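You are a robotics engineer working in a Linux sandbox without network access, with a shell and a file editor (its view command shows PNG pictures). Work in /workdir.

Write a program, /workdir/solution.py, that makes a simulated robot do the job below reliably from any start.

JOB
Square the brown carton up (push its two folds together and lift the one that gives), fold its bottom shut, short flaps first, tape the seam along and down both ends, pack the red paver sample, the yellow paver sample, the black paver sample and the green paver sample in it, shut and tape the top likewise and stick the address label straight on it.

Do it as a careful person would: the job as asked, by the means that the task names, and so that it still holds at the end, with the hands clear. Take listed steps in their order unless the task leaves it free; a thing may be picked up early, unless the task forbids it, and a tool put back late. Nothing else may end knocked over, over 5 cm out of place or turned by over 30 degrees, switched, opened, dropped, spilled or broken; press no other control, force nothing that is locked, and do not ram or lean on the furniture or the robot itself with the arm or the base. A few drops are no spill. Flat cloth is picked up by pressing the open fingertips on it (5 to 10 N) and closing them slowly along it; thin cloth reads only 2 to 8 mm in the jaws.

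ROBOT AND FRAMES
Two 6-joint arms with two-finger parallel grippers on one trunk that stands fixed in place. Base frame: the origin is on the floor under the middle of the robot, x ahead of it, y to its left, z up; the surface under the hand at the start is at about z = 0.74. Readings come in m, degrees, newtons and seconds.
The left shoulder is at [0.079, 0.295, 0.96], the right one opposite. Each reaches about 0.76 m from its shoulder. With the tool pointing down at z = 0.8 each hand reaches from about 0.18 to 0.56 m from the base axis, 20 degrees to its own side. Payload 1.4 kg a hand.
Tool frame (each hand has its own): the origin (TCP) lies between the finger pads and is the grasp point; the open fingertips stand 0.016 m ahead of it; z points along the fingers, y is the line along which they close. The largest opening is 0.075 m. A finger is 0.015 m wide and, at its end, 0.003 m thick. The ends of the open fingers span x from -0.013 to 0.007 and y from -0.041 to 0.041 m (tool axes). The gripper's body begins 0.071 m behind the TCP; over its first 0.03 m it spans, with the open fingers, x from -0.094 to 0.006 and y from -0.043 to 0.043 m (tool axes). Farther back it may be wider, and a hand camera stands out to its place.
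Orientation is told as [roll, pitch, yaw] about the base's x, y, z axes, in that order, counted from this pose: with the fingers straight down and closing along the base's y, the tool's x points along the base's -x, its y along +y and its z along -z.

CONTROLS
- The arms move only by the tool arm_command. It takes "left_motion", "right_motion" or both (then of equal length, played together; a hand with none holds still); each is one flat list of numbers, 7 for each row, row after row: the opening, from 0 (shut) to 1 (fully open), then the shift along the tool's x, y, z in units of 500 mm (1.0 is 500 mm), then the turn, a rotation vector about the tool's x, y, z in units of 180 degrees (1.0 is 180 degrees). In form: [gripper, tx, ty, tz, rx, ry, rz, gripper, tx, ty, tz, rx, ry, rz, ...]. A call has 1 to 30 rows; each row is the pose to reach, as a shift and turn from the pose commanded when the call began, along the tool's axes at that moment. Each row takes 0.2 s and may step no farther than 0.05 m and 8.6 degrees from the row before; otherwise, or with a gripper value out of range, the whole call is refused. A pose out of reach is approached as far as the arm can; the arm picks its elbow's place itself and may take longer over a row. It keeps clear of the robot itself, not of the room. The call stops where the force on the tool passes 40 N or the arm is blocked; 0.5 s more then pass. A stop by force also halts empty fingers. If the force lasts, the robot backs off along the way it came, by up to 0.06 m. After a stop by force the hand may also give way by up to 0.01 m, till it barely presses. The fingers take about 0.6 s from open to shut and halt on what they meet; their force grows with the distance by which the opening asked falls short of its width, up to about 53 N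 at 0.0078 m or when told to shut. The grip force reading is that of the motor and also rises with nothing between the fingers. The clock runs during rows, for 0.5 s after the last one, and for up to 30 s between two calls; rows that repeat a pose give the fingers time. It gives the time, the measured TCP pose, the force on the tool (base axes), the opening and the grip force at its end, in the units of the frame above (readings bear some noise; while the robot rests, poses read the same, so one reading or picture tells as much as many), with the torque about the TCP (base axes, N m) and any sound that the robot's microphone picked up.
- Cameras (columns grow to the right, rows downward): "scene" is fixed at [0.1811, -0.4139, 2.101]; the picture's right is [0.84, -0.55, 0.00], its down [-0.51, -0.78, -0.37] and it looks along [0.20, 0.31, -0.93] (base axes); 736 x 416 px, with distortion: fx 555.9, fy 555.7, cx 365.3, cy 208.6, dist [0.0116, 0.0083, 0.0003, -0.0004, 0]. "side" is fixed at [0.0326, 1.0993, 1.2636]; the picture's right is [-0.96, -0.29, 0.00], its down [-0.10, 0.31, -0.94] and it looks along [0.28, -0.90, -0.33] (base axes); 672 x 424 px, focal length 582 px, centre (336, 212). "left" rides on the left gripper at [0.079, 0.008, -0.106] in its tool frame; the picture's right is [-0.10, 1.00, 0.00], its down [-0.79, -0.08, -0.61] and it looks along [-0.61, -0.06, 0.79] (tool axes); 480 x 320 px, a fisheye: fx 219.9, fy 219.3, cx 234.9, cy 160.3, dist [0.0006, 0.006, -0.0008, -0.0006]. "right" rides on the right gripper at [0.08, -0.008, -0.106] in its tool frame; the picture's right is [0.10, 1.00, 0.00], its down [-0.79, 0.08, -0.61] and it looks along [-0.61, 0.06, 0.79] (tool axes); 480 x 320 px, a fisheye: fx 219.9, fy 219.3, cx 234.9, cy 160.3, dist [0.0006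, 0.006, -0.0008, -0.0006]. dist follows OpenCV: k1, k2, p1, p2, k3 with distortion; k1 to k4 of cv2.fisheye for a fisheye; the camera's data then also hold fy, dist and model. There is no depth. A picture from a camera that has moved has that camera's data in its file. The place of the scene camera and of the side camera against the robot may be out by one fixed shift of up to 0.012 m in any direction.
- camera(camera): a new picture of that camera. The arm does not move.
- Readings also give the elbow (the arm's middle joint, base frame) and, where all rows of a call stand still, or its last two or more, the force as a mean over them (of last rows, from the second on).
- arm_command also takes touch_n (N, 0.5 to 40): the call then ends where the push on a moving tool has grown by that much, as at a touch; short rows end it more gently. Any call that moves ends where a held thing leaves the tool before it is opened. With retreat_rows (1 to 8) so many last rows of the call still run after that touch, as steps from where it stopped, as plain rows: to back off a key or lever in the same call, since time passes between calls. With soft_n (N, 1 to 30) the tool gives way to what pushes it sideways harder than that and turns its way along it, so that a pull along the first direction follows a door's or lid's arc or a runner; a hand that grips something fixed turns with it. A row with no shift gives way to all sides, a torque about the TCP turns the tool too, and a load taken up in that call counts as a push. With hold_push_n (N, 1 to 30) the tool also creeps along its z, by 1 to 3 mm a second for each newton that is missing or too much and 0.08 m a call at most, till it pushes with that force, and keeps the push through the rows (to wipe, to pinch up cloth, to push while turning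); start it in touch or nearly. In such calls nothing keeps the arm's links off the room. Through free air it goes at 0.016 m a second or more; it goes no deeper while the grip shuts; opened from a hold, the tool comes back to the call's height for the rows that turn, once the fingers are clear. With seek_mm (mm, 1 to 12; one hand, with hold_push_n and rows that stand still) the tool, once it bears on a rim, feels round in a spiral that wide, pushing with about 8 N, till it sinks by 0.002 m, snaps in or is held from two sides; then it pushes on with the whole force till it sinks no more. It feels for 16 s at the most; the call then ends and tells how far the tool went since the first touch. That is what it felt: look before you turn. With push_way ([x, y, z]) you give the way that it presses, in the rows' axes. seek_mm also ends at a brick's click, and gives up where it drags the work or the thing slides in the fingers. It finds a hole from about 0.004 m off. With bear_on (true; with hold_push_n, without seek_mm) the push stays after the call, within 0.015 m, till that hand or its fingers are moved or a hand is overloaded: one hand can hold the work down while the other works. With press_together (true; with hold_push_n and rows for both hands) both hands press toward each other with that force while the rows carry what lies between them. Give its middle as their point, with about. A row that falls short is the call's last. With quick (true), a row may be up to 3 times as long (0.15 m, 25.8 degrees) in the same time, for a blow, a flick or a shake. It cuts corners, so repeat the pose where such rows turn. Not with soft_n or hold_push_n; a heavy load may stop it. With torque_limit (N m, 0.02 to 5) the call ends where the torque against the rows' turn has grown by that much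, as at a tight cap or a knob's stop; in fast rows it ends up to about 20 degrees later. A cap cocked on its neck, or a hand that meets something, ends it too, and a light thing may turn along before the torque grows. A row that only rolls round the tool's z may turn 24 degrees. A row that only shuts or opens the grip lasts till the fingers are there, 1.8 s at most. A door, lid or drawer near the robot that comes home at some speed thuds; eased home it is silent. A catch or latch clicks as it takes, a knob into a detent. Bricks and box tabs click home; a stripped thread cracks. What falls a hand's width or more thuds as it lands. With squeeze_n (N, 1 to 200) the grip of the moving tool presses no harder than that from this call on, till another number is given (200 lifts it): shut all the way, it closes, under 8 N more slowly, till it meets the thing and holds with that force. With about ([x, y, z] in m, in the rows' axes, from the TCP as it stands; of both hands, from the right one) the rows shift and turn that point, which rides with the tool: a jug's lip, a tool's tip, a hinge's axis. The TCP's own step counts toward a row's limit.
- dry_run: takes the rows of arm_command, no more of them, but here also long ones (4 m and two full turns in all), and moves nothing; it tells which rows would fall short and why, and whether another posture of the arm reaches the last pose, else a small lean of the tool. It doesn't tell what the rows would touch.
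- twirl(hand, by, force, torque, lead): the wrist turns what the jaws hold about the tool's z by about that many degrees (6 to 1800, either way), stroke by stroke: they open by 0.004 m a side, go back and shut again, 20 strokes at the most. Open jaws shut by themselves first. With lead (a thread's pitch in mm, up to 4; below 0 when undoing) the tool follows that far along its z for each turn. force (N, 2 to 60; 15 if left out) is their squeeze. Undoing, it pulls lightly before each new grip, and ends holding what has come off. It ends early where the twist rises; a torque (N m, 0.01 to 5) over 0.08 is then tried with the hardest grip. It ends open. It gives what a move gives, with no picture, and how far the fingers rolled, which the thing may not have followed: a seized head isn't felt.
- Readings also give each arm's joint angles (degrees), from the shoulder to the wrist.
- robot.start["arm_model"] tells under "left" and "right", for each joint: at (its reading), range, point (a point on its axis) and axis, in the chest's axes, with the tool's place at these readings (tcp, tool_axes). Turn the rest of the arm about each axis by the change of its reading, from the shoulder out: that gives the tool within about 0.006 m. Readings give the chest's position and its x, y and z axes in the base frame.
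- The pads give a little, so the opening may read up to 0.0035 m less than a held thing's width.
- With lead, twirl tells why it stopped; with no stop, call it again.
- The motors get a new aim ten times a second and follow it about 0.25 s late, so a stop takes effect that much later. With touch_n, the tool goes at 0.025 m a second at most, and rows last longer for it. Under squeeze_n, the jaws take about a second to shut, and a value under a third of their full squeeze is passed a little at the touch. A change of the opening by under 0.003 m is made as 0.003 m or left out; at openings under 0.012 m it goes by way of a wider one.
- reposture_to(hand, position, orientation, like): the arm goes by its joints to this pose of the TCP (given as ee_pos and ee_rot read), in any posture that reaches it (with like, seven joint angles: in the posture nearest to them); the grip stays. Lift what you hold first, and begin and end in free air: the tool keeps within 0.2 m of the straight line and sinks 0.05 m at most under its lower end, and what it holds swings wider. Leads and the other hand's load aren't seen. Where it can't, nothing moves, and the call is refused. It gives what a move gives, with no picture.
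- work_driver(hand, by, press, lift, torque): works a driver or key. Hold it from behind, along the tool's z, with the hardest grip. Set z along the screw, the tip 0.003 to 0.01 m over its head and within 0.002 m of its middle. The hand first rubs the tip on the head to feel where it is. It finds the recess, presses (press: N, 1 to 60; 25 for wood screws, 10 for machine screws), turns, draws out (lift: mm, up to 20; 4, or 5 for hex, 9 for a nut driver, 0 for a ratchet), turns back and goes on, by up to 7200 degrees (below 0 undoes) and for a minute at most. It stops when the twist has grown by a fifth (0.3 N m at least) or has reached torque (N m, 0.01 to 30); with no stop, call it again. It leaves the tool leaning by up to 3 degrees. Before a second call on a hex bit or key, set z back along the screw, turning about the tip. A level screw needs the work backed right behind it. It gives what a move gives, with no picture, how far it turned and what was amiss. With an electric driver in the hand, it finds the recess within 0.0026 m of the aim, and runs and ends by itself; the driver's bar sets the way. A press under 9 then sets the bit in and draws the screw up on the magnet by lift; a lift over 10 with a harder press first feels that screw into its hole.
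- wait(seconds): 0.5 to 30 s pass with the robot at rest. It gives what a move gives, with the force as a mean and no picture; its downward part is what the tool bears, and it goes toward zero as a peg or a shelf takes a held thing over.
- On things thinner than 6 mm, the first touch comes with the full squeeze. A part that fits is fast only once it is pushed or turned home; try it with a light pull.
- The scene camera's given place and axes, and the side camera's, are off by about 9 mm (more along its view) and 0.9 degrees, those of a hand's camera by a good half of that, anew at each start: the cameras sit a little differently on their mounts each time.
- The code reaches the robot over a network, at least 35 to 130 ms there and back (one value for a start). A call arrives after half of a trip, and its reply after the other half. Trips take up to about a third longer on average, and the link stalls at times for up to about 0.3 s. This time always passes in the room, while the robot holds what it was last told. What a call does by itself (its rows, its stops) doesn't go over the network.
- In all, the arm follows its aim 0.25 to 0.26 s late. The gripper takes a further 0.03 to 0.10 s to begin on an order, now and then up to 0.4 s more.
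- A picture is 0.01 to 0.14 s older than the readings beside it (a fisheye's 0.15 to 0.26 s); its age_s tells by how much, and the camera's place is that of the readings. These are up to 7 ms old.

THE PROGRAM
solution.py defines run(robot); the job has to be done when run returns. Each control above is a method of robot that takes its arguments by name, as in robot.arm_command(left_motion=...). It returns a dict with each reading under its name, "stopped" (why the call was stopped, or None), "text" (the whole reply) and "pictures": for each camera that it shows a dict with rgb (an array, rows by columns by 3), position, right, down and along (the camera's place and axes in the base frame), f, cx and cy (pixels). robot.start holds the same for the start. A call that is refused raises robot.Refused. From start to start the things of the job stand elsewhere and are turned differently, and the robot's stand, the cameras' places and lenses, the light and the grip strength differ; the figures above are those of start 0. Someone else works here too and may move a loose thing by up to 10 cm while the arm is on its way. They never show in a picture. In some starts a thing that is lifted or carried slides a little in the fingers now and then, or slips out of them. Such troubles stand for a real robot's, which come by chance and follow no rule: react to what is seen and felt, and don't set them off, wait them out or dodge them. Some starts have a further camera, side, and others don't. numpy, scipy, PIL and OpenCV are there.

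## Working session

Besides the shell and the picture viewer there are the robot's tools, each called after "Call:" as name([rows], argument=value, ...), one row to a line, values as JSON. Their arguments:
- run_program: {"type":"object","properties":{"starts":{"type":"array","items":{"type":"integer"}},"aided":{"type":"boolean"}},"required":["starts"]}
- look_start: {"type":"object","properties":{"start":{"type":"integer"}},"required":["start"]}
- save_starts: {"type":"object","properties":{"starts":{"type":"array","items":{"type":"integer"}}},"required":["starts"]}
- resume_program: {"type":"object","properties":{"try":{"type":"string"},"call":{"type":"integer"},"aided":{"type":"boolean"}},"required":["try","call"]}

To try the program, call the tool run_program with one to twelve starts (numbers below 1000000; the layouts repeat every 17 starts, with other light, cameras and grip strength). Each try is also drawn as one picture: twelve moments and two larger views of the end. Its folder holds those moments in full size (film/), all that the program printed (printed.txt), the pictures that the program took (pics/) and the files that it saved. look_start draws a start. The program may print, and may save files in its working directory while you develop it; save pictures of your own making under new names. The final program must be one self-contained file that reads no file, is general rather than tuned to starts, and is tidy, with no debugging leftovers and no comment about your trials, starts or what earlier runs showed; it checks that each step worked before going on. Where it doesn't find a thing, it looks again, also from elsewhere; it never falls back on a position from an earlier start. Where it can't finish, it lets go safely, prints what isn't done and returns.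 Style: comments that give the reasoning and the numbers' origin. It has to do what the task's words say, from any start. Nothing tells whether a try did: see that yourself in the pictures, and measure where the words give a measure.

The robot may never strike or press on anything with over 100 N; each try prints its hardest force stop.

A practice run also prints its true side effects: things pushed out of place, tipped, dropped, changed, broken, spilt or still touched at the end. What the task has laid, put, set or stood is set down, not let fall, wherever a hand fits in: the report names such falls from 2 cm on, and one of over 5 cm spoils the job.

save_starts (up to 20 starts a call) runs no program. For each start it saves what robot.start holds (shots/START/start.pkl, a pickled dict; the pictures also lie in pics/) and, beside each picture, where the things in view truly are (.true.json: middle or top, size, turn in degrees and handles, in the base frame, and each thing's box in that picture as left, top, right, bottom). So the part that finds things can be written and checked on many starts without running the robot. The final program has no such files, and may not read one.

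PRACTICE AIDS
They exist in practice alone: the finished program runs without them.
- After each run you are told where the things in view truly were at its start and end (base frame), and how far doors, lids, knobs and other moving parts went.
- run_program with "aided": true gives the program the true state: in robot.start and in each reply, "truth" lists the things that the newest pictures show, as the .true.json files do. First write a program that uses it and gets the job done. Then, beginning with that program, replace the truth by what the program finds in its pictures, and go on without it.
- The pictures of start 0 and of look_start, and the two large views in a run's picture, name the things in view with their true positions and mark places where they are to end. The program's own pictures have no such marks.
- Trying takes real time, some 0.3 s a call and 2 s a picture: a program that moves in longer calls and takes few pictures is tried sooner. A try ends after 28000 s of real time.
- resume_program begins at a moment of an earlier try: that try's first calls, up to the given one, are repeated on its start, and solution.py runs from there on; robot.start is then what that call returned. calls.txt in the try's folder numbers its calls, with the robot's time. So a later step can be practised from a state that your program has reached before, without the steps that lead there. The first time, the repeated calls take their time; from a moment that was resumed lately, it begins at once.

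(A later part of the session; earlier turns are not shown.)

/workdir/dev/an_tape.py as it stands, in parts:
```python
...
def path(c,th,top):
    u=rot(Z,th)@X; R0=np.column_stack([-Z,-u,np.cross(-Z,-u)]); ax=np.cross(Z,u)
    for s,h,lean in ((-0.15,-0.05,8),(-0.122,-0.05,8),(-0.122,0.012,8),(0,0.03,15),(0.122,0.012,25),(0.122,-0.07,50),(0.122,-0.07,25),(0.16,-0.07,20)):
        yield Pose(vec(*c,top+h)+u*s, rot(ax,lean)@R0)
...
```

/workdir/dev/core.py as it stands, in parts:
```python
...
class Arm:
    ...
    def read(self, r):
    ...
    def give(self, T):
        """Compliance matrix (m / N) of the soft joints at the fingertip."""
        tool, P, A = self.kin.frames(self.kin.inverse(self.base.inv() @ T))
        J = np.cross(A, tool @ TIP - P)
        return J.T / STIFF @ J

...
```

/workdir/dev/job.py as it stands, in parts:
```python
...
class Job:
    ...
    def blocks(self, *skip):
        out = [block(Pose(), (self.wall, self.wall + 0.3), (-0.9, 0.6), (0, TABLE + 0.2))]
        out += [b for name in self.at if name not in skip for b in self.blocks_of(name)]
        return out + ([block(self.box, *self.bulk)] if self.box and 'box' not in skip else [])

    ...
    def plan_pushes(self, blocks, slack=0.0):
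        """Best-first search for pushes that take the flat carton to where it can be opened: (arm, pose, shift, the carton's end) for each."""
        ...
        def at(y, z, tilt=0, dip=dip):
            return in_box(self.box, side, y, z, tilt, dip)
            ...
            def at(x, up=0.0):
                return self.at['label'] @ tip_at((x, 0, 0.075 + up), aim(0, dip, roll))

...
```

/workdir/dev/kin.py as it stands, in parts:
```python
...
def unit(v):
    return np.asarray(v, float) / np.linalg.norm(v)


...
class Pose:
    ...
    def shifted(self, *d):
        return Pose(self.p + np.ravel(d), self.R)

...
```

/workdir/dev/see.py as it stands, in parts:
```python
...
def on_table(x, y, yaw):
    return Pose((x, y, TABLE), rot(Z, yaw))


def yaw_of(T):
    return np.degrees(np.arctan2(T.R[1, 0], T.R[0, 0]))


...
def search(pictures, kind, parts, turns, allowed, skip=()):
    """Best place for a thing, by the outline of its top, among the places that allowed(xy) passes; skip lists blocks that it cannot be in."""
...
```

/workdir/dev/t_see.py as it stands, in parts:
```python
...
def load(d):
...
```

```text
truly, at the start (base frame, m): brown carton middle [0.341, -0.108, 0.742], turned -78.0 degrees; paver sample middle [0.312, 0.133, 0.757], turned -97.0 degrees; brown carton inside top [0.299, -0.116, 0.818], turned -78.0 degrees; paver sample middle [0.291, 0.273, 0.757], turned -113.0 degrees; paver sample middle [0.411, 0.092, 0.757], turned -107.0 degrees; paver sample middle [0.382, 0.259, 0.757], turned 12.0 degrees; address label middle [0.549, 0.183, 0.815], turned -55.0 degrees; brown carton left bottom flap middle [0.253, -0.09, 0.748], turned to 0.0 degrees (shut 90.0, open 0.0); brown carton left wall middle [0.333, -0.073, 0.748],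 turned to 2.0 degrees (shut 90.0, open 0.0); brown carton front bottom flap middle [0.256, -0.125, 0.742], turned to 0.0 degrees (shut 90.0, open 0.0); brown carton left top flap middle [0.414, -0.056, 0.748], turned to 0.0 degrees (shut 90.0, open 0.0); brown carton front top flap middle [0.425, -0.09, 0.742], turned to 0.0 degrees (shut 90.0, open 0.0); brown carton back bottom flap middle [0.287, -0.272, 0.751], turned to 0.0 degrees (shut 90.0, open 0.0); brown carton back wall middle [0.371, -0.254, 0.751], turned to 178.0 degrees (shut 90.0, open 0.0); label feeder middle [0.57, 0.198, 0.777], turned -55.0 degrees; brown carton right bottom flap middle [0.298, -0.306, 0.744], turned to -0.0 degrees (shut 90.0, open 0.0)
truly, at the end (base frame, m): brown carton middle [0.481, -0.065, 0.79], turned -57.0 degrees; paver sample middle [0.485, -0.138, 0.765], turned -145.0 degrees; brown carton inside top [0.417, -0.107, 0.748], turned -57.0 degrees; paver sample middle [0.423, -0.187, 0.765], turned -149.0 degrees; paver sample middle [0.488, -0.138, 0.8], turned -143.0 degrees; paver sample middle [0.422, -0.187, 0.8], turned 32.0 degrees; address label middle [0.448, -0.096, 0.84], turned -148.0 degrees
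truly, parts that move: brown carton left bottom flap turns from 90 (shut) to 0 (open) degrees: 0 at the start, 0 to 122 on the way, 89.7 at the end; brown carton left wall turns from 90 (shut) to 0 (open) degrees: 2 at the start, 2 to 135 on the way, 87.8 at the end; brown carton front bottom flap turns from 90 (shut) to 0 (open) degrees: 0 at the start, -0.9 to 90.3 on the way, 90 at the end; brown carton left top flap turns from 90 (shut) to 0 (open) degrees: 0 at the start, 0 to 108.5 on the way, 90 at the end; brown carton front top flap turns from 90 (shut) to 0 (open) degrees: 0 at the start, -3.8 to 90.3 on the way, 90.3 at the end; brown carton back bottom flap turns from 90 (shut) to 0 (open) degrees: 0 at the start, -21.7 to 90.3 on the way, 90 at the end; brown carton back wall turns from 90 (shut) to 0 (open) degrees: 178 at the start, 45 to 178 on the way, 92.2 at the end; brown carton right bottom flap turns from 90 (shut) to 0 (open) degrees: -0 at the start, -0 to 114.5 on the way, 89.7 at the end
done to 16

start 112: the program ran to its end; ended at 528 s after 279 calls; force stops 0; side effects: sample carton back bottom is still touched; picture: runs/083_start112/film.png
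truly, at the start (base frame, m): brown carton middle [0.345, -0.13, 0.742], turned -76.0 degrees; paver sample middle [0.298, 0.094, 0.757], turned -58.0 degrees; brown carton inside top [0.304, -0.14, 0.818], turned -76.0 degrees; paver sample middle [0.438, 0.194, 0.757], turned -41.0 degrees; paver sample middle [0.427, 0.085, 0.757], turned 20.0 degrees; paver sample middle [0.404, 0.294, 0.757], turned 11.0 degrees; address label middle [0.533, 0.087, 0.815], turned -87.0 degrees; brown carton left wall middle [0.337, -0.095, 0.748], turned to 2.0 degrees (shut 90.0, open 0.0); brown carton left bottom flap middle [0.257, -0.115, 0.748], turned to 0.0 degrees (shut 90.0, open 0.0); brown carton front bottom flap middle [0.261, -0.15, 0.742], turned to 0.0 degrees (shut 90.0, open 0.0); brown carton left top flap middle [0.417, -0.076, 0.748], turned to 0.0 degrees (shut 90.0, open 0.0); brown carton front top flap middle [0.429, -0.109, 0.742], turned to 0.0 degrees (shut 90.0, open 0.0); brown carton back wall middle [0.38, -0.275, 0.751], turned to 178.0 degrees (shut 90.0, open 0.0); brown carton back bottom flap middle [0.296, -0.296, 0.751], turned to 0.0 degrees (shut 90.0, open 0.0); brown carton back top flap middle [0.464, -0.255, 0.751], turned to 0.0 degrees (shut 90.0, open 0.0); brown carton right wall middle [0.389, -0.31, 0.744], turned to 2.0 degrees (shut 90.0, open 0.0)
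truly, at the end (base frame, m): brown carton middle [0.242, -0.078, 0.864], turned -67.0 degrees; brown carton inside top [0.312, -0.048, 0.906], turned -67.0 degrees; paver sample middle [0.438, 0.194, 0.757], turned -41.0 degrees; paver sample middle [0.34, 0.222, 0.757], turned 57.0 degrees; paver sample middle [0.404, 0.294, 0.757], turned 11.0 degrees; address label middle [0.532, 0.09, 0.815], turned -89.0 degrees; brown carton back bottom flap middle [0.359, -0.035, 0.936], turned to 50.5 degrees (shut 90.0, open 0.0); brown carton right bottom flap middle [0.344, -0.118, 0.909], turned to 88.7 degrees (shut 90.0, open 0.0); brown carton back wall middle [0.386, -0.024, 0.864], turned to 92.6 degrees (shut 90.0, open 0.0); brown carton front bottom flap middle [0.27, -0.066, 0.936], turned to 52.0 degrees (shut 90.0, open 0.0); red tape gun middle [0.285, -0.645, 0.769], turned 25.0 degrees; brown carton right wall middle [0.357, -0.154, 0.864], turned to 87.4 degrees (shut 90.0, open 0.0); brown carton left bottom flap middle [0.284, 0.016, 0.909], turned to 88.7 degrees (shut 90.0, open 0.0); brown carton back top flap middle [0.386, -0.024, 0.778], turned to -0.5 degrees (shut 90.0, open 0.0); brown carton left wall middle [0.27, 0.052, 0.864], turned to 87.4 degrees (shut 90.0, open 0.0); brown carton right top flap middle [0.357, -0.154, 0.782], turned to -0.0 degrees (shut 90.0, open 0.0)
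truly, parts that move: brown carton left wall turns from 90 (shut) to 0 (open) degrees: 2 at the start, 2 to 135 on the way, 87.4 at the end; brown carton left bottom flap turns from 90 (shut) to 0 (open) degrees: 0 at the start, 0 to 123.4 on the way, 88.7 at the end; brown carton front bottom flap turns from 90 (shut) to 0 (open) degrees: 0 at the start, 0 to 90.3 on the way, 52 at the end; brown carton left top flap turns from 90 (shut) to 0 (open) degrees: 0 at the start, 0 to 3.6 on the way, 1 at the end; brown carton front top flap turns from 90 (shut) to 0 (open) degrees: 0 at the start, -4.3 to 0.9 on the way, 0.6 at the end; brown carton back wall turns from 90 (shut) to 0 (open) degrees: 178 at the start, 45 to 178 on the way, 92.6 at the end; brown carton back bottom flap turns from 90 (shut) to 0 (open) degrees: 0 at the start, -21.3 to 89.4 on the way, 50.5 at the end; brown carton back top flap turns from 90 (shut) to 0 (open) degrees: 0 at the start, -1.1 to 0.7 on the way, -0.5 at the end
FAILED 6 tape the bottom ['tape:946'] Failed('the tape does not stick all along')

start 113: the program ran to its end; ended at 175 s after 94 calls; force stops 3, the hardest at 40 N; side effects: none; picture: runs/083_start113/film.png
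truly, at the start (base frame, m): brown carton middle [0.489, -0.1, 0.742], turned -66.0 degrees; paver sample middle [0.386, 0.129, 0.757], turned 28.0 degrees; brown carton inside top [0.45, -0.117, 0.818], turned -66.0 degrees; paver sample middle [0.51, 0.339, 0.757], turned 62.0 degrees; paver sample middle [0.461, 0.241, 0.757], turned 148.0 degrees; paver sample middle [0.346, 0.229, 0.757], turned -84.0 degrees; address label middle [0.598, 0.168, 0.815], turned -88.0 degrees; brown carton left bottom flap middle [0.399, -0.101, 0.748], turned to 0.0 degrees (shut 90.0, open 0.0); brown carton front bottom flap middle [0.41, -0.134, 0.742], turned to 0.0 degrees (shut 90.0, open 0.0); brown carton left wall middle [0.475, -0.067, 0.748], turned to 2.0 degrees (shut 90.0, open 0.0); label feeder middle [0.624, 0.169, 0.777], turned -88.0 degrees; brown carton left top flap middle [0.55, -0.034, 0.748], turned to 0.0 degrees (shut 90.0, open 0.0); brown carton back bottom flap middle [0.47, -0.272, 0.751], turned to 0.0 degrees (shut 90.0, open 0.0); brown carton front top flap middle [0.568, -0.065, 0.742], turned to 0.0 degrees (shut 90.0, open 0.0); brown carton right bottom flap middle [0.488, -0.302, 0.744], turned to -0.0 degrees (shut 90.0, open 0.0); brown carton back wall middle [0.549, -0.237, 0.751], turned to 178.0 degrees (shut 90.0, open 0.0)
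truly, at the end (base frame, m): brown carton middle [0.487, -0.117, 0.742], turned -99.0 degrees; paver sample middle [0.388, 0.32, 0.757], turned 90.0 degrees; brown carton inside top [0.445, -0.11, 0.818], turned -99.0 degrees; paver sample middle [0.51, 0.339, 0.757], turned 62.0 degrees; paver sample middle [0.461, 0.241, 0.757], turned 148.0 degrees; paver sample middle [0.346, 0.229, 0.757], turned -84.0 degrees; address label middle [0.598, 0.168, 0.815], turned -88.0 degrees; brown carton left bottom flap middle [0.411, -0.069, 0.748], turned to -0.0 degrees (shut 90.0, open 0.0); brown carton front bottom flap middle [0.401, -0.103, 0.742], turned to 0.0 degrees (shut 90.0, open 0.0); brown carton left wall middle [0.492, -0.083, 0.748], turned to 2.0 degrees (shut 90.0, open 0.0); brown carton left top flap middle [0.573, -0.096, 0.748], turned to 0.0 degrees (shut 90.0, open 0.0); brown carton front top flap middle [0.572, -0.131, 0.742], turned to 0.1 degrees (shut 90.0, open 0.0); label feeder middle [0.624, 0.169, 0.777], turned -88.0 degrees; brown carton back bottom flap middle [0.377, -0.251, 0.751], turned to 0.0 degrees (shut 90.0, open 0.0); brown carton back wall middle [0.462, -0.265, 0.751], turned to 178.0 degrees (shut 90.0, open 0.0); brown carton right bottom flap middle [0.375, -0.287, 0.744], turned to 0.0 degrees (shut 90.0, open 0.0)
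truly, parts that move: brown carton left bottom flap turns from 90 (shut) to 0 (open) degrees: 0 at the start, 0 to 0 on the way, -0 at the end; brown carton front bottom flap turns from 90 (shut) to 0 (open) degrees: 0 at the start, 0 to 0 on the way, 0 at the end; brown carton left wall turns from 90 (shut) to 0 (open) degrees: 2 at the start, 2 to 2 on the way, 2 at the end; brown carton left top flap turns from 90 (shut) to 0 (open) degrees: 0 at the start, 0 to 0 on the way, 0 at the end; brown carton back bottom flap turns from 90 (shut) to 0 (open) degrees: 0 at the start, 0 to 0 on the way, 0 at the end; brown carton front top flap turns from 90 (shut) to 0 (open) degrees: 0 at the start, 0 to 0.1 on the way, 0.1 at the end; brown carton right bottom flap turns from 90 (shut) to 0 (open) degrees: -0 at the start, -0 to -0 on the way, 0 at the end; brown carton back wall turns from 90 (shut) to 0 (open) degrees: 178 at the start, 178 to 178 on the way, 178 at the end
FAILED 2 square the carton up ['square_up:626', 'pop:576', 'slide_carton:556', 'travel:213'] Failed('the left hand runs into something')

start 115: the program ran to its end; ended at 501 s after 249 calls; force stops 0; side effects: none; picture: runs/083_start115/film.png
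truly, at the start (base frame, m): brown carton middle [0.4, -0.084, 0.742], turned -106.0 degrees; paver sample middle [0.291, 0.103, 0.757], turned -2.0 degrees; brown carton inside top [0.36, -0.072, 0.818], turned -106.0 degrees; paver sample middle [0.284, 0.258, 0.757], turned 114.0 degrees; paver sample middle [0.39, 0.111, 0.757], turned 134.0 degrees; paver sample middle [0.392, 0.269, 0.757], turned 55.0 degrees; address label middle [0.599, 0.132, 0.815], turned -91.0 degrees; brown carton left bottom flap middle [0.331, -0.027, 0.748], turned to 0.0 degrees (shut 90.0, open 0.0); brown carton front bottom flap middle [0.317, -0.059, 0.742], turned to 0.0 degrees (shut 90.0, open 0.0); brown carton left wall middle [0.41, -0.05, 0.748], turned to 2.0 degrees (shut 90.0, open 0.0); brown carton back bottom flap middle [0.275, -0.203, 0.751], turned to 0.0 degrees (shut 90.0, open 0.0); brown carton right bottom flap middle [0.269, -0.238, 0.744], turned to -0.0 degrees (shut 90.0, open 0.0); brown carton back wall middle [0.358, -0.228, 0.751], turned to 178.0 degrees (shut 90.0, open 0.0); brown carton left top flap middle [0.489, -0.074, 0.748], turned to 0.0 degrees (shut 90.0, open 0.0); brown carton front top flap middle [0.483, -0.108, 0.742], turned to 0.0 degrees (shut 90.0, open 0.0); brown carton right wall middle [0.347, -0.262, 0.744], turned to 2.0 degrees (shut 90.0, open 0.0)
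truly, at the end (base frame, m): brown carton middle [0.477, -0.067, 0.79], turned -54.0 degrees; paver sample middle [0.489, -0.144, 0.765], turned 36.0 degrees; brown carton inside top [0.415, -0.112, 0.748], turned -54.0 degrees; paver sample middle [0.284, 0.258, 0.757], turned 114.0 degrees; paver sample middle [0.389, 0.116, 0.757], turned 134.0 degrees; paver sample middle [0.392, 0.269, 0.757], turned 55.0 degrees; address label middle [0.599, 0.132, 0.815], turned -91.0 degrees; brown carton right top flap middle [0.483, -0.205, 0.872], turned to -1.0 degrees (shut 90.0, open 0.0); brown carton back top flap middle [0.356, -0.162, 0.876], turned to -0.5 degrees (shut 90.0, open 0.0); brown carton front top flap middle [0.476, -0.067, 0.876], turned to 1.3 degrees (shut 90.0, open 0.0); brown carton right wall middle [0.482, -0.205, 0.79], turned to 87.5 degrees (shut 90.0, open 0.0); brown carton back wall middle [0.356, -0.162, 0.79], turned to 92.5 degrees (shut 90.0, open 0.0); brown carton left top flap middle [0.351, -0.024, 0.872], turned to 0.9 degrees (shut 90.0, open 0.0); brown carton right bottom flap middle [0.459, -0.175, 0.746], turned to 89.9 degrees (shut 90.0, open 0.0); brown carton back bottom flap middle [0.387, -0.14, 0.742], turned to 90.2 degrees (shut 90.0, open 0.0); brown carton front bottom flap middle [0.446, -0.089, 0.742], turned to 90.2 degrees (shut 90.0, open 0.0)
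truly, parts that move: brown carton left bottom flap turns from 90 (shut) to 0 (open) degrees: 0 at the start, 0 to 126.5 on the way, 89.9 at the end; brown carton front bottom flap turns from 90 (shut) to 0 (open) degrees: 0 at the start, -0.7 to 90.3 on the way, 90.2 at the end; brown carton left wall turns from 90 (shut) to 0 (open) degrees: 2 at the start, 2 to 135 on the way, 87.5 at the end; brown carton back bottom flap turns from 90 (shut) to 0 (open) degrees: 0 at the start, -21.7 to 90.3 on the way, 90.2 at the end; brown carton right bottom flap turns from 90 (shut) to 0 (open) degrees: -0 at the start, -0.1 to 116.3 on the way, 89.9 at the end; brown carton back wall turns from 90 (shut) to 0 (open) degrees: 178 at the start, 45 to 178 on the way, 92.5 at the end; brown carton left top flap turns from 90 (shut) to 0 (open) degrees: 0 at the start, 0 to 3 on the way, 0.9 at the end; brown carton front top flap turns from 90 (shut) to 0 (open) degrees: 0 at the start, -3.1 to 2.4 on the way, 1.3 at the end
FAILED 9 pack the yellow paver ['<lambda>:1109', 'carrying:386', 'pack:1010', 'find:177'] Failed('cannot find the yellow')

start 117: the program ran to its end; ended at 206 s after 111 calls; force stops 3, the hardest at 40 N; side effects: none; picture: runs/083_start117/film.png
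truly, at the start (base frame, m): brown carton middle [0.391, -0.217, 0.742], turned -10.0 degrees; paver sample middle [0.422, 0.191, 0.757], turned 123.0 degrees; brown carton inside top [0.383, -0.259, 0.818], turned -10.0 degrees; paver sample middle [0.325, 0.116, 0.757], turned -87.0 degrees; paver sample middle [0.427, 0.004, 0.757], turned 9.0 degrees; paver sample middle [0.327, 0.028, 0.757], turned 153.0 degrees; address label middle [0.555, 0.025, 0.815], turned -66.0 degrees; brown carton left wall middle [0.356, -0.211, 0.748], turned to 2.0 degrees (shut 90.0, open 0.0); brown carton left bottom flap middle [0.342, -0.292, 0.748], turned to 0.0 degrees (shut 90.0, open 0.0); brown carton left top flap middle [0.371, -0.13, 0.748], turned to 0.0 degrees (shut 90.0, open 0.0); brown carton front bottom flap middle [0.376, -0.302, 0.742], turned to 0.0 degrees (shut 90.0, open 0.0); brown carton front top flap middle [0.406, -0.132, 0.742], turned to 0.0 degrees (shut 90.0, open 0.0); brown carton back wall middle [0.538, -0.244, 0.751], turned to 178.0 degrees (shut 90.0, open 0.0); brown carton back bottom flap middle [0.523, -0.329, 0.751], turned to 0.0 degrees (shut 90.0, open 0.0); brown carton back top flap middle [0.554, -0.159, 0.751], turned to 0.0 degrees (shut 90.0, open 0.0); brown carton right bottom flap middle [0.558, -0.331, 0.744], turned to -0.0 degrees (shut 90.0, open 0.0)
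truly, at the end (base frame, m): paver sample middle [0.422, 0.191, 0.757], turned 123.0 degrees; brown carton inside top [0.323, -0.284, 0.818], turned -42.0 degrees; paver sample middle [0.325, 0.116, 0.757], turned -87.0 degrees; paver sample middle [0.51, 0.274, 0.757], turned 57.0 degrees; paver sample middle [0.382, 0.274, 0.757], turned -56.0 degrees; address label middle [0.555, 0.025, 0.815], turned -66.0 degrees; brown carton back top flap middle [0.521, -0.289, 0.751], turned to 0.5 degrees (shut 90.0, open 0.0); brown carton back wall middle [0.463, -0.353, 0.751], turned to 178.0 degrees (shut 90.0, open 0.0); leaflet middle [0.793, -0.275, 0.873], turned -85.0 degrees; brown carton front top flap middle [0.409, -0.189, 0.742], turned to 0.0 degrees (shut 90.0, open 0.0); brown carton right bottom flap middle [0.434, -0.438, 0.744], turned to -0.0 degrees (shut 90.0, open 0.0); brown carton back bottom flap middle [0.405, -0.417, 0.751], turned to 0.0 degrees (shut 90.0, open 0.0); brown carton left top flap middle [0.38, -0.168, 0.748], turned to 0.0 degrees (shut 90.0, open 0.0); brown carton left wall middle [0.325, -0.23, 0.748], turned to 2.0 degrees (shut 90.0, open 0.0); brown carton front bottom flap middle [0.294, -0.317, 0.742], turned to 0.0 degrees (shut 90.0, open 0.0); brown carton left bottom flap middle [0.27, -0.291, 0.748], turned to 0.0 degrees (shut 90.0, open 0.0)
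truly, parts that move: brown carton left wall turns from 90 (shut) to 0 (open) degrees: 2 at the start, 2 to 2 on the way, 2 at the end; brown carton left bottom flap turns from 90 (shut) to 0 (open) degrees: 0 at the start, 0 to 0 on the way, 0 at the end; brown carton left top flap turns from 90 (shut) to 0 (open) degrees: 0 at the start, 0 to 0 on the way, 0 at the end; brown carton front bottom flap turns from 90 (shut) to 0 (open) degrees: 0 at the start, 0 to 0 on the way, 0 at the end; brown carton front top flap turns from 90 (shut) to 0 (open) degrees: 0 at the start, 0 to 0 on the way, 0 at the end; brown carton back wall turns from 90 (shut) to 0 (open) degrees: 178 at the start, 178 to 178 on the way, 178 at the end; brown carton back bottom flap turns from 90 (shut) to 0 (open) degrees: 0 at the start, 0 to 0 on the way, 0 at the end; brown carton back top flap turns from 90 (shut) to 0 (open) degrees: 0 at the start, 0 to 0.5 on the way, 0.5 at the end
FAILED 2 square the carton up ['square_up:626', 'pop:576', 'slide_carton:556', 'travel:213'] Failed('the right hand runs into something')

start 118: the program ran to its end; ended at 223 s after 114 calls; force stops 3, the hardest at 40 N; side effects: none; picture: runs/083_start118/film.png
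truly, at the start (base frame, m): paver sample middle [0.301, -0.005, 0.757], turned -38.0 degrees; brown carton inside top [0.452, -0.169, 0.818], turned -121.0 degrees; paver sample middle [0.319, 0.214, 0.757], turned 101.0 degrees; paver sample middle [0.422, 0.014, 0.757], turned 20.0 degrees; paver sample middle [0.412, 0.211, 0.757], turned 171.0 degrees; address label middle [0.563, 0.047, 0.815], turned -116.0 degrees; brown carton front bottom flap middle [0.414, -0.146, 0.742], turned to 0.0 degrees (shut 90.0, open 0.0); brown carton left bottom flap middle [0.435, -0.118, 0.748], turned to 0.0 degrees (shut 90.0, open 0.0); brown carton back bottom flap middle [0.337, -0.275, 0.751], turned to 0.0 degrees (shut 90.0, open 0.0); brown carton right bottom flap middle [0.322, -0.307, 0.744], turned to -0.0 degrees (shut 90.0, open 0.0); brown carton left wall middle [0.506, -0.16, 0.748], turned to 2.0 degrees (shut 90.0, open 0.0); brown carton back wall middle [0.411, -0.319, 0.751], turned to 178.0 degrees (shut 90.0, open 0.0); brown carton right wall middle [0.393, -0.35, 0.744], turned to 2.0 degrees (shut 90.0, open 0.0); label feeder middle [0.587, 0.036, 0.777], turned -116.0 degrees; brown carton left top flap middle [0.577, -0.203, 0.748], turned to 0.0 degrees (shut 90.0, open 0.0); brown carton front top flap middle [0.562, -0.235, 0.742], turned to 0.0 degrees (shut 90.0, open 0.0)
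truly, at the end (base frame, m): brown carton middle [0.443, -0.243, 0.742], turned -95.0 degrees; paver sample middle [0.517, 0.193, 0.757], turned 124.0 degrees; brown carton inside top [0.401, -0.239, 0.818], turned -95.0 degrees; paver sample middle [0.319, 0.214, 0.757], turned 101.0 degrees; paver sample middle [0.4, 0.316, 0.757], turned 90.0 degrees; paver sample middle [0.412, 0.211, 0.757], turned 171.0 degrees; address label middle [0.563, 0.047, 0.815], turned -116.0 degrees; brown carton left bottom flap middle [0.364, -0.201, 0.748], turned to 0.4 degrees (shut 90.0, open 0.0); brown carton left wall middle [0.446, -0.208, 0.748], turned to 2.0 degrees (shut 90.0, open 0.0); brown carton front bottom flap middle [0.357, -0.235, 0.742], turned to 0.0 degrees (shut 90.0, open 0.0); brown carton left top flap middle [0.528, -0.215, 0.748], turned to 0.0 degrees (shut 90.0, open 0.0); brown carton front top flap middle [0.529, -0.25, 0.742], turned to 0.0 degrees (shut 90.0, open 0.0); label feeder middle [0.587, 0.036, 0.777], turned -116.0 degrees; brown carton back bottom flap middle [0.344, -0.385, 0.751], turned to 0.0 degrees (shut 90.0, open 0.0); brown carton back wall middle [0.43, -0.392, 0.751], turned to 178.0 degrees (shut 90.0, open 0.0); brown carton right bottom flap middle [0.345, -0.42, 0.744], turned to -0.0 degrees (shut 90.0, open 0.0)
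truly, parts that move: brown carton front bottom flap turns from 90 (shut) to 0 (open) degrees: 0 at the start, 0 to 0 on the way, 0 at the end; brown carton left bottom flap turns from 90 (shut) to 0 (open) degrees: 0 at the start, 0 to 0.4 on the way, 0.4 at the end; brown carton back bottom flap turns from 90 (shut) to 0 (open) degrees: 0 at the start, 0 to 0 on the way, 0 at the end; brown carton right bottom flap turns from 90 (shut) to 0 (open) degrees: -0 at the start, -0 to -0 on the way, -0 at the end; brown carton left wall turns from 90 (shut) to 0 (open) degrees: 2 at the start, 2 to 2 on the way, 2 at the end; brown carton back wall turns from 90 (shut) to 0 (open) degrees: 178 at the start, 178 to 178 on the way, 178 at the end; brown carton right wall turns from 90 (shut) to 0 (open) degrees: 2 at the start, 2 to 2 on the way, 2 at the end; brown carton left top flap turns from 90 (shut) to 0 (open) degrees: 0 at the start, 0 to 0 on the way, 0 at the end
FAILED 2 square the carton up ['square_up:626', 'pop:576', 'slide_carton:556', 'travel:213'] Failed('the left hand runs into something')
```

```bash
cd /workdir; for s in 113 117 118; do python dev/show.py 083_start$s "STEP 2" 14 | cut -c1-170; done
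```

```text
/workdir/runs/083_start113
[74|134] === STEP 2 square the carton up
[75|134] SEE carton True (0.483 -0.103 -66) err[-6, -3]), 0, 'tilt', 0) share 1.00
[77|146] slide_carton:556 r e[-5 1 -8] F[-2 0 -1]
[78|146] SEE carton True (0.477 -0.109 -101) err[-7, -4]), 0, 'tilt', 0) share 1.00
[79|151] slide_carton:554 r e[-2 1 -1] F[-1 0 0]
[81|159] slide_carton:556 l e[0 0 0] F[0 -1 1] STOP stopped in row 11 (left hand): the force on the tool passed its limit at 40 N (the reading
[82|161] slide_carton:556 l e[-5 3 -7] F[-1 0 -1]
[83|162] slide_carton:556 l e[2 2 0] F[1 0 1]
[85|166] slide_carton:556 l e[0 0 0] F[-1 0 0] STOP stopped in row 13 (left hand): the force on the tool passed its limit at 40 N (the reading
[86|168] slide_carton:556 l e[-2 1 -3] F[0 0 -1]
[87|169] slide_carton:556 l e[5 0 4] F[0 0 1]
[89|173] slide_carton:556 l e[0 0 0] F[-1 -1 0] STOP stopped in row 12 (left hand): the force on the tool passed its limit at 40 N (the reading
[90|174] slide_carton:556 l e[-4 -1 -3] F[0 0 -2]
[90|174] hifted(-0.005 * way), T.shifted(shift))], |  lw2
/workdir/runs/083_start117
[92|169] === STEP 2 square the carton up
[93|169] SEE carton True (0.389 -0.214 -10) err[-2, 3]), 0, 'tilt', 0) share 1.00
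[95|181] slide_carton:556 r e[-1 -3 -5] F[1 0 -3]
[96|181] SEE carton True (0.352 -0.258 -27) err[-3, 2]), 0, 'tilt', 0) share 0.99
[98|190] slide_carton:556 r e[0 0 0] F[-3 0 1] STOP stopped in row 12 (right hand): the force on the tool passed its limit at 40 N (the readin
[99|192] slide_carton:556 r e[-3 0 -10] F[1 1 -2]
[100|193] slide_carton:556 r e[-1 8 1] F[-2 0 1]
[102|197] slide_carton:556 r e[0 0 0] F[-2 -1 0] STOP stopped in row 14 (right hand): the force on the tool passed its limit at 40 N (the readin
[103|198] slide_carton:556 r e[-1 1 -6] F[0 0 -1]
[104|200] slide_carton:556 r e[3 9 7] F[-2 -1 1]
[106|204] slide_carton:556 r e[0 0 0] F[-2 0 2] STOP stopped in row 15 (right hand): the force on the tool passed its limit at 40 N (the readin
[107|206] slide_carton:556 r e[-1 1 -7] F[2 0 -1]
[107|206] ifted(-0.005 * way), T.shifted(shift))], |  lw2
[111|206] end real 377
/workdir/runs/083_start118
[94|177] === STEP 2 square the carton up
[95|177] SEE carton True (0.491 -0.185 -121) None share 0.99
[96|182] slide_carton:554 r e[0 1 0] F[0 -2 1]
[98|196] slide_carton:556 l e[-2 1 -7] F[0 0 -2]
[99|196] SEE carton True (0.460 -0.225 -102) None share 0.99
[101|206] slide_carton:556 l e[0 0 0] F[0 -1 -1] STOP stopped in row 14 (left hand): the force on the tool passed its limit at 40 N (the reading
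[102|208] slide_carton:556 l e[-4 3 -8] F[0 -1 -2]
[103|209] slide_carton:556 l e[5 0 8] F[-2 2 2]
[105|213] slide_carton:556 l e[0 0 0] F[-1 2 0] STOP stopped in row 12 (left hand): the force on the tool passed its limit at 40 N (the reading
[106|215] slide_carton:556 l e[1 2 -5] F[1 -1 -1]
[107|216] slide_carton:556 l e[6 3 6] F[-2 1 1]
[109|220] slide_carton:556 l e[0 0 0] F[0 -1 0] STOP stopped in row 14 (left hand): the force on the tool passed its limit at 40 N (the reading
[110|222] slide_carton:556 l e[0 2 -5] F[1 -2 -1]
[110|222] hifted(-0.005 * way), T.shifted(shift))], |  lw2
```

```bash
cd /workdir; python dev/show.py 083_start104 "STEP 8" 22 | cut -c1-130;  python dev/show.py 083_start115 "STEP 9" 16 | cut -c1-130; grep "SEE red" runs/083_start104/log.txt | head -3 | cut -c1-140; grep "SEE yellow" runs/083_start115/log.txt | head -3| cut -c1-140
```

```text
/workdir/runs/083_start104
[268|538] === STEP 8 pack the red paver
[269|538] SEE red False (0.371 0.216 -4) err[3, 6]), -1, 'tilt', 0) share 0.00
[270|538] SEE red False (0.371 0.216 -4) err[3, 6]), -1, 'tilt', 0) share 0.00
[270|538] name, lambda name=name: self.carrying(self.pack, name)) for name in PAVERS], |  rbf90 fbf90 Kbf90
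[274|538] end real 1119
/workdir/runs/083_start115
[243|500] === STEP 9 pack the yellow paver
[244|500] SEE yellow False (0.285 0.256 25) err[1, -2]), 1, 'tilt', 0) share 0.00
[245|500] SEE yellow False (0.285 0.256 25) err[1, -2]), 1, 'tilt', 0) share 0.00
[245|500] me, lambda name=name: self.carrying(self.pack, name)) for name in PAVERS], |  rbf90 fbf90 Kbf90
[249|500] end real 1025
[32|46]   SEE red True (0.371 0.216 -4) ('err', array([3, 6]), -1, 'tilt', 0) share 0.91
[269|538]   SEE red False (0.371 0.216 -4) ('err', array([3, 6]), -1, 'tilt', 0) share 0.00
[270|538]   SEE red False (0.371 0.216 -4) ('err', array([3, 6]), -1, 'tilt', 0) share 0.00
[32|48]   SEE yellow True (0.285 0.256 25) ('err', array([ 1, -2]), 1, 'tilt', 0) share 0.87
[244|500]   SEE yellow False (0.285 0.256 25) ('err', array([ 1, -2]), 1, 'tilt', 0) share 0.00
[245|500]   SEE yellow False (0.285 0.256 25) ('err', array([ 1, -2]), 1, 'tilt', 0) share 0.00
```

```bash
cd /workdir; grep -h -o -E "stopped in row.{0,420}" runs/083_start113/trace.txt | head -1; cat > dev/d_push2.py <<'E'
import sys, pickle, re, glob; sys.path.insert(0, '/workdir/dev')
from job import *
for d in sorted(glob.glob('/workdir/runs/083_*')):
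    j = pickle.load(open(d + '/ck_02.pkl', 'rb'))[1]
    lines = open(d + '/log.txt').read().split('STEP 2')[1].split('pop:')[0].split('\n'); k = 0; plan = None
    for l in lines:
        m = re.search(r'SEE carton True \(([-\d.]+) ([-\d.]+) (-?\d+)\)', l)
        if m:
            F = on_table(*map(float, m.groups()))
            if plan: print('    got (%.3f %.3f %.0f) planned (%.3f %.3f %.0f)' % (*F.p[:2], yaw_of(F), *plan[0][3].p[:2], yaw_of(plan[0][3])))
            j.at['carton'] = F; plan = j.plan_pushes(j.blocks('carton'), 0.025 * k); k += 1
            if plan:
                a, T, shift, end = plan[0]; way = unit(shift); G = a.give(T) * 1000; side = np.cross(Z, way)
                print(d[-3:], a.side[0], 'len %.0f' % (np.linalg.norm(shift) * 1000), 'z.way %.2f dip %.0f' % (T.R[:, 2] @ way, np.degrees(np.arcsin(-T.R[2, 2]))), 'xz %.2f' % T.R[2, 0], 'ratio %.2f side %.2f gzz %.1f gww %.1f gws %.1f' % (G[2] @ way / G[2, 2], G[2] @ side / G[2, 2], G[2, 2], way @ G @ way, way @ G @ side), end='')
        if 'STOP' in l and plan: print(' STOP', re.search(r'row \d+', l).group(0), end='')
    print()
E
python dev/d_push2.py
```

```text
stopped in row 11 (left hand): the force on the tool passed its limit at 40 N (the readings are from after the stop); the commanded pose is now the measured one
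102 l len 110 z.way -0.38 dip 60 xz -0.00 ratio -0.43 side 0.63 gzz 6.2 gww 6.1 gws 0.7    got (0.465 -0.169 -91) planned (0.460 -0.172 -91)
102 r len 40 z.way -0.25 dip 60 xz -0.00 ratio -0.59 side 0.32 gzz 5.0 gww 7.5 gws 0.9    got (0.429 -0.174 -99) planned (0.432 -0.175 -94)
102 l len 40 z.way -0.25 dip 60 xz -0.00 ratio 0.02 side 0.78 gzz 3.6 gww 6.5 gws 1.8    got (0.423 -0.203 -91) planned (0.423 -0.199 -93)

103 r len 40 z.way -0.25 dip 60 xz -0.35 ratio -0.88 side -0.28 gzz 5.4 gww 8.4 gws -0.1    got (0.422 -0.191 -83) planned (0.421 -0.190 -84)

104 r len 80 z.way 0.00 dip 34 xz -0.00 ratio -0.17 side -0.39 gzz 4.1 gww 5.6 gws -0.7    got (0.411 -0.113 -83) planned (0.401 -0.106 -79)
104 r len 20 z.way -0.00 dip 60 xz -0.00 ratio -0.01 side 1.19 gzz 4.1 gww 5.4 gws 1.2    got (0.424 -0.134 -85) planned (0.422 -0.129 -85)

105 r len 110 z.way 0.00 dip 42 xz -0.53 ratio -0.46 side 0.63 gzz 7.6 gww 7.9 gws 0.2    got (0.340 -0.154 -26) planned (0.341 -0.169 -23)
105 r len 20 z.way 0.00 dip 50 xz -0.00 ratio -0.29 side 0.50 gzz 3.7 gww 7.2 gws 0.3    got (0.332 -0.181 -20) planned (0.337 -0.174 -23)
105 r len 110 z.way 0.00 dip 50 xz -0.00 ratio -0.29 side 0.99 gzz 3.2 gww 3.8 gws -0.6    got (0.362 -0.117 -45) planned (0.356 -0.124 -42)
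105 r len 110 z.way -0.17 dip 50 xz -0.45 ratio -0.51 side 0.70 gzz 7.1 gww 7.5 gws 0.1    got (0.380 -0.102 -75) planned (0.364 -0.127 -67)
105 r len 110 z.way 0.00 dip 60 xz -0.00 ratio -0.19 side 1.05 gzz 5.2 gww 5.9 gws 0.3    got (0.410 -0.195 -94) planned (0.413 -0.183 -90)

107 r len 20 z.way -0.13 dip 60 xz -0.35 ratio -0.78 side -0.53 gzz 5.4 gww 8.3 gws 0.4    got (0.493 -0.086 -82) planned (0.484 -0.086 -80)
107 r len 40 z.way -0.00 dip 42 xz -0.53 ratio -0.36 side 0.49 gzz 6.2 gww 7.9 gws 0.5    got (0.489 -0.114 -81) planned (0.486 -0.126 -81)
107 r len 40 z.way 0.00 dip 42 xz -0.00 ratio -0.29 side -0.42 gzz 4.8 gww 6.7 gws -0.5    got (0.489 -0.089 -86) planned (0.485 -0.085 -87)
107 r len 40 z.way 0.00 dip 60 xz -0.35 ratio -0.61 side 0.56 gzz 5.9 gww 8.2 gws -0.2    got (0.481 -0.120 -85) planned (0.479 -0.128 -85)

108 r len 80 z.way -0.00 dip 42 xz -0.00 ratio -0.25 side -0.49 gzz 7.9 gww 8.0 gws -0.4    got (0.451 -0.147 -93) planned (0.454 -0.144 -94)

109 r len 40 z.way -0.25 dip 60 xz -0.00 ratio -0.13 side 0.99 gzz 3.5 gww 5.3 gws 1.8    got (0.374 -0.145 -89) planned (0.366 -0.134 -84)
109 r len 60 z.way -0.17 dip 50 xz -0.00 ratio -0.07 side -1.18 gzz 3.1 gww 4.5 gws -2.1    got (0.396 -0.077 -89) planned (0.388 -0.087 -88)
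109 r len 60 z.way -0.38 dip 60 xz -0.35 ratio -0.97 side 0.78 gzz 3.8 gww 8.2 gws -1.2    got (0.408 -0.120 -80) planned (0.408 -0.125 -83)
109 l len 20 z.way -0.25 dip 60 xz -0.35 ratio -0.17 side -0.76 gzz 5.7 gww 7.0 gws -0.8    got (0.424 -0.115 -82) planned (0.428 -0.113 -82)

112 r len 110 z.way -0.00 dip 60 xz -0.00 ratio -0.29 side 1.22 gzz 4.2 gww 5.2 gws -0.1    got (0.401 -0.239 -83) planned (0.393 -0.230 -85)
112 r len 40 z.way 0.00 dip 34 xz -0.00 ratio -0.12 side 0.51 gzz 3.5 gww 5.6 gws -0.8    got (0.441 -0.238 -97) planned (0.426 -0.239 -91)
112 l len 20 z.way 0.00 dip 42 xz -0.00 ratio 0.02 side 0.74 gzz 8.1 gww 7.0 gws 1.0    got (0.436 -0.244 -96) planned (0.433 -0.249 -94)
112 l len 20 z.way -0.13 dip 60 xz -0.00 ratio 0.02 side 0.88 gzz 5.1 gww 6.6 gws 1.4    got (0.430 -0.251 -91) planned (0.429 -0.252 -92)

113 r len 110 z.way -0.17 dip 50 xz -0.45 ratio -0.59 side 0.45 gzz 7.8 gww 7.9 gws 0.8    got (0.477 -0.109 -101) planned (0.455 -0.119 -88)
113 l len 80 z.way 0.00 dip 42 xz -0.00 ratio -0.16 side 0.82 gzz 5.7 gww 6.2 gws -1.6 STOP row 11 STOP row 13 STOP row 12
115 r len 110 z.way -0.38 dip 60 xz -0.00 ratio -0.33 side -0.72 gzz 2.6 gww 4.5 gws 0.8    got (0.484 -0.119 -84) planned (0.478 -0.129 -97)
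115 r len 60 z.way -0.32 dip 50 xz -0.45 ratio -0.77 side -0.16 gzz 6.5 gww 7.4 gws -0.9    got (0.425 -0.118 -86) planned (0.424 -0.125 -84)

117 r len 110 z.way 0.00 dip 42 xz -0.53 ratio -0.41 side 0.73 gzz 7.3 gww 7.5 gws -0.2    got (0.352 -0.258 -27) planned (0.351 -0.266 -27)
117 r len 110 z.way 0.00 dip 42 xz -0.00 ratio -0.13 side 0.69 gzz 7.9 gww 7.4 gws -1.0 STOP row 12 STOP row 14 STOP row 15
118 l len 110 z.way 0.00 dip 42 xz -0.00 ratio -0.15 side 0.76 gzz 8.2 gww 6.7 gws 0.5    got (0.460 -0.225 -102) planned (0.449 -0.238 -103)
118 l len 60 z.way 0.00 dip 42 xz -0.00 ratio -0.05 side 0.72 gzz 8.1 gww 7.2 gws -1.0 STOP row 14 STOP row 12 STOP row 14
```

```bash
cd /workdir; python - <<'E'
import re
s=open('dev/d_push2.py').read()
s=s.replace("'ratio %.2f side %.2f gzz %.1f gww %.1f gws %.1f' % (G[2] @ way / G[2, 2], G[2] @ side / G[2, 2], G[2, 2], way @ G @ way, way @ G @ side)","'ratio %.2f' % (G[2] @ way / G[2, 2]), *['K.way: %.2f %.2f down %.2f' % (f @ way, f @ side, -f[2]) for f in (np.linalg.solve(a.give(E) * 1000, way) for E in (T, T.shifted(shift)))]")
s=s.replace("if plan: print('    got (%.3f %.3f %.0f) planned (%.3f %.3f %.0f)' % (*F.p[:2], yaw_of(F), *plan[0][3].p[:2], yaw_of(plan[0][3])))","if plan: print(' ok')").replace("    print()\n","")
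open('dev/d_push3.py','w').write(s)
E
python dev/d_push3.py | sed 's/STOP row 1[0-9] STOP row 1[0-9] STOP row 1[0-9]/STOP\n/g' | cut -c1-130 | awk '{$3="";$4="";print}' | sort -k15 -n -r | head -16
```

```text
113 l   z.way 0.00 dip 42 xz -0.00 ratio -0.16 K.way: 0.18 0.13 down 0.08 K.way: 0.22 0.22 down 0.18 STOP
118 l   z.way 0.00 dip 42 xz -0.00 ratio -0.05 K.way: 0.15 0.11 down 0.07 K.way: 0.17 0.18 down 0.14 STOP
117 r   z.way 0.00 dip 42 xz -0.00 ratio -0.13 K.way: 0.14 0.03 down 0.01 K.way: 0.16 0.15 down 0.11 STOP
112 r   z.way 0.00 dip 34 xz -0.00 ratio -0.12 K.way: 0.19 0.07 down 0.01 K.way: 0.19 0.06 down 0.02 ok
112 l   z.way -0.13 dip 60 xz -0.00 ratio 0.02 K.way: 0.17 -0.07 down -0.06 K.way: 0.16 -0.06 down -0.05 ok
102 l   z.way -0.25 dip 60 xz -0.00 ratio 0.02 K.way: 0.17 -0.08 down -0.06 K.way: 0.16 -0.06 down -0.03 ok
109 l   z.way -0.25 dip 60 xz -0.35 ratio -0.17 K.way: 0.16 0.06 down -0.07 K.way: 0.16 0.05 down -0.06 ok
105 r   z.way 0.00 dip 50 xz -0.00 ratio -0.29 K.way: 0.15 -0.05 down -0.07 K.way: 0.15 -0.04 down -0.07 ok
104 r   z.way 0.00 dip 34 xz -0.00 ratio -0.17 K.way: 0.20 0.09 down -0.07 K.way: 0.18 0.09 down -0.06 ok
115 r   z.way -0.38 dip 60 xz -0.00 ratio -0.33 K.way: 0.24 -0.01 down -0.08 K.way: 0.20 -0.02 down -0.05 ok
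108 r   z.way -0.00 dip 42 xz -0.00 ratio -0.25 K.way: 0.15 0.09 down -0.08 K.way: 0.14 0.05 down -0.06 ok
107 r   z.way 0.00 dip 42 xz -0.00 ratio -0.29 K.way: 0.17 0.07 down -0.08 K.way: 0.16 0.06 down -0.08 ok
112 l   z.way 0.00 dip 42 xz -0.00 ratio 0.02 K.way: 0.16 -0.14 down -0.10 K.way: 0.15 -0.11 down -0.08 ok
107 r   z.way -0.00 dip 42 xz -0.53 ratio -0.36 K.way: 0.16 -0.08 down -0.10 K.way: 0.15 -0.07 down -0.10 ok
105 r   z.way 0.00 dip 50 xz -0.00 ratio -0.29 K.way: 0.29 -0.03 down -0.11 K.way: 0.23 0.03 down -0.06 ok
102 r   z.way -0.25 dip 60 xz -0.00 ratio -0.59 K.way: 0.20 -0.07 down -0.14 K.way: 0.19 -0.08 down -0.15 ok
```

```bash
cd /workdir/dev; wc -l kin.py cam.py reg.py core.py shape.py plan.py flaps.py see.py job.py harness.py; cat ../solution.py
```

```text
   153 kin.py
    81 cam.py
   111 reg.py
   366 core.py
    47 shape.py
    92 plan.py
    30 flaps.py
   186 see.py
  1110 job.py
    89 harness.py
  2265 total
import sys; sys.path.insert(0, '/workdir/dev')
import harness
harness.J['legs'] = True
run = harness.make(last=99, snaps={}, ends=('scene',))
```

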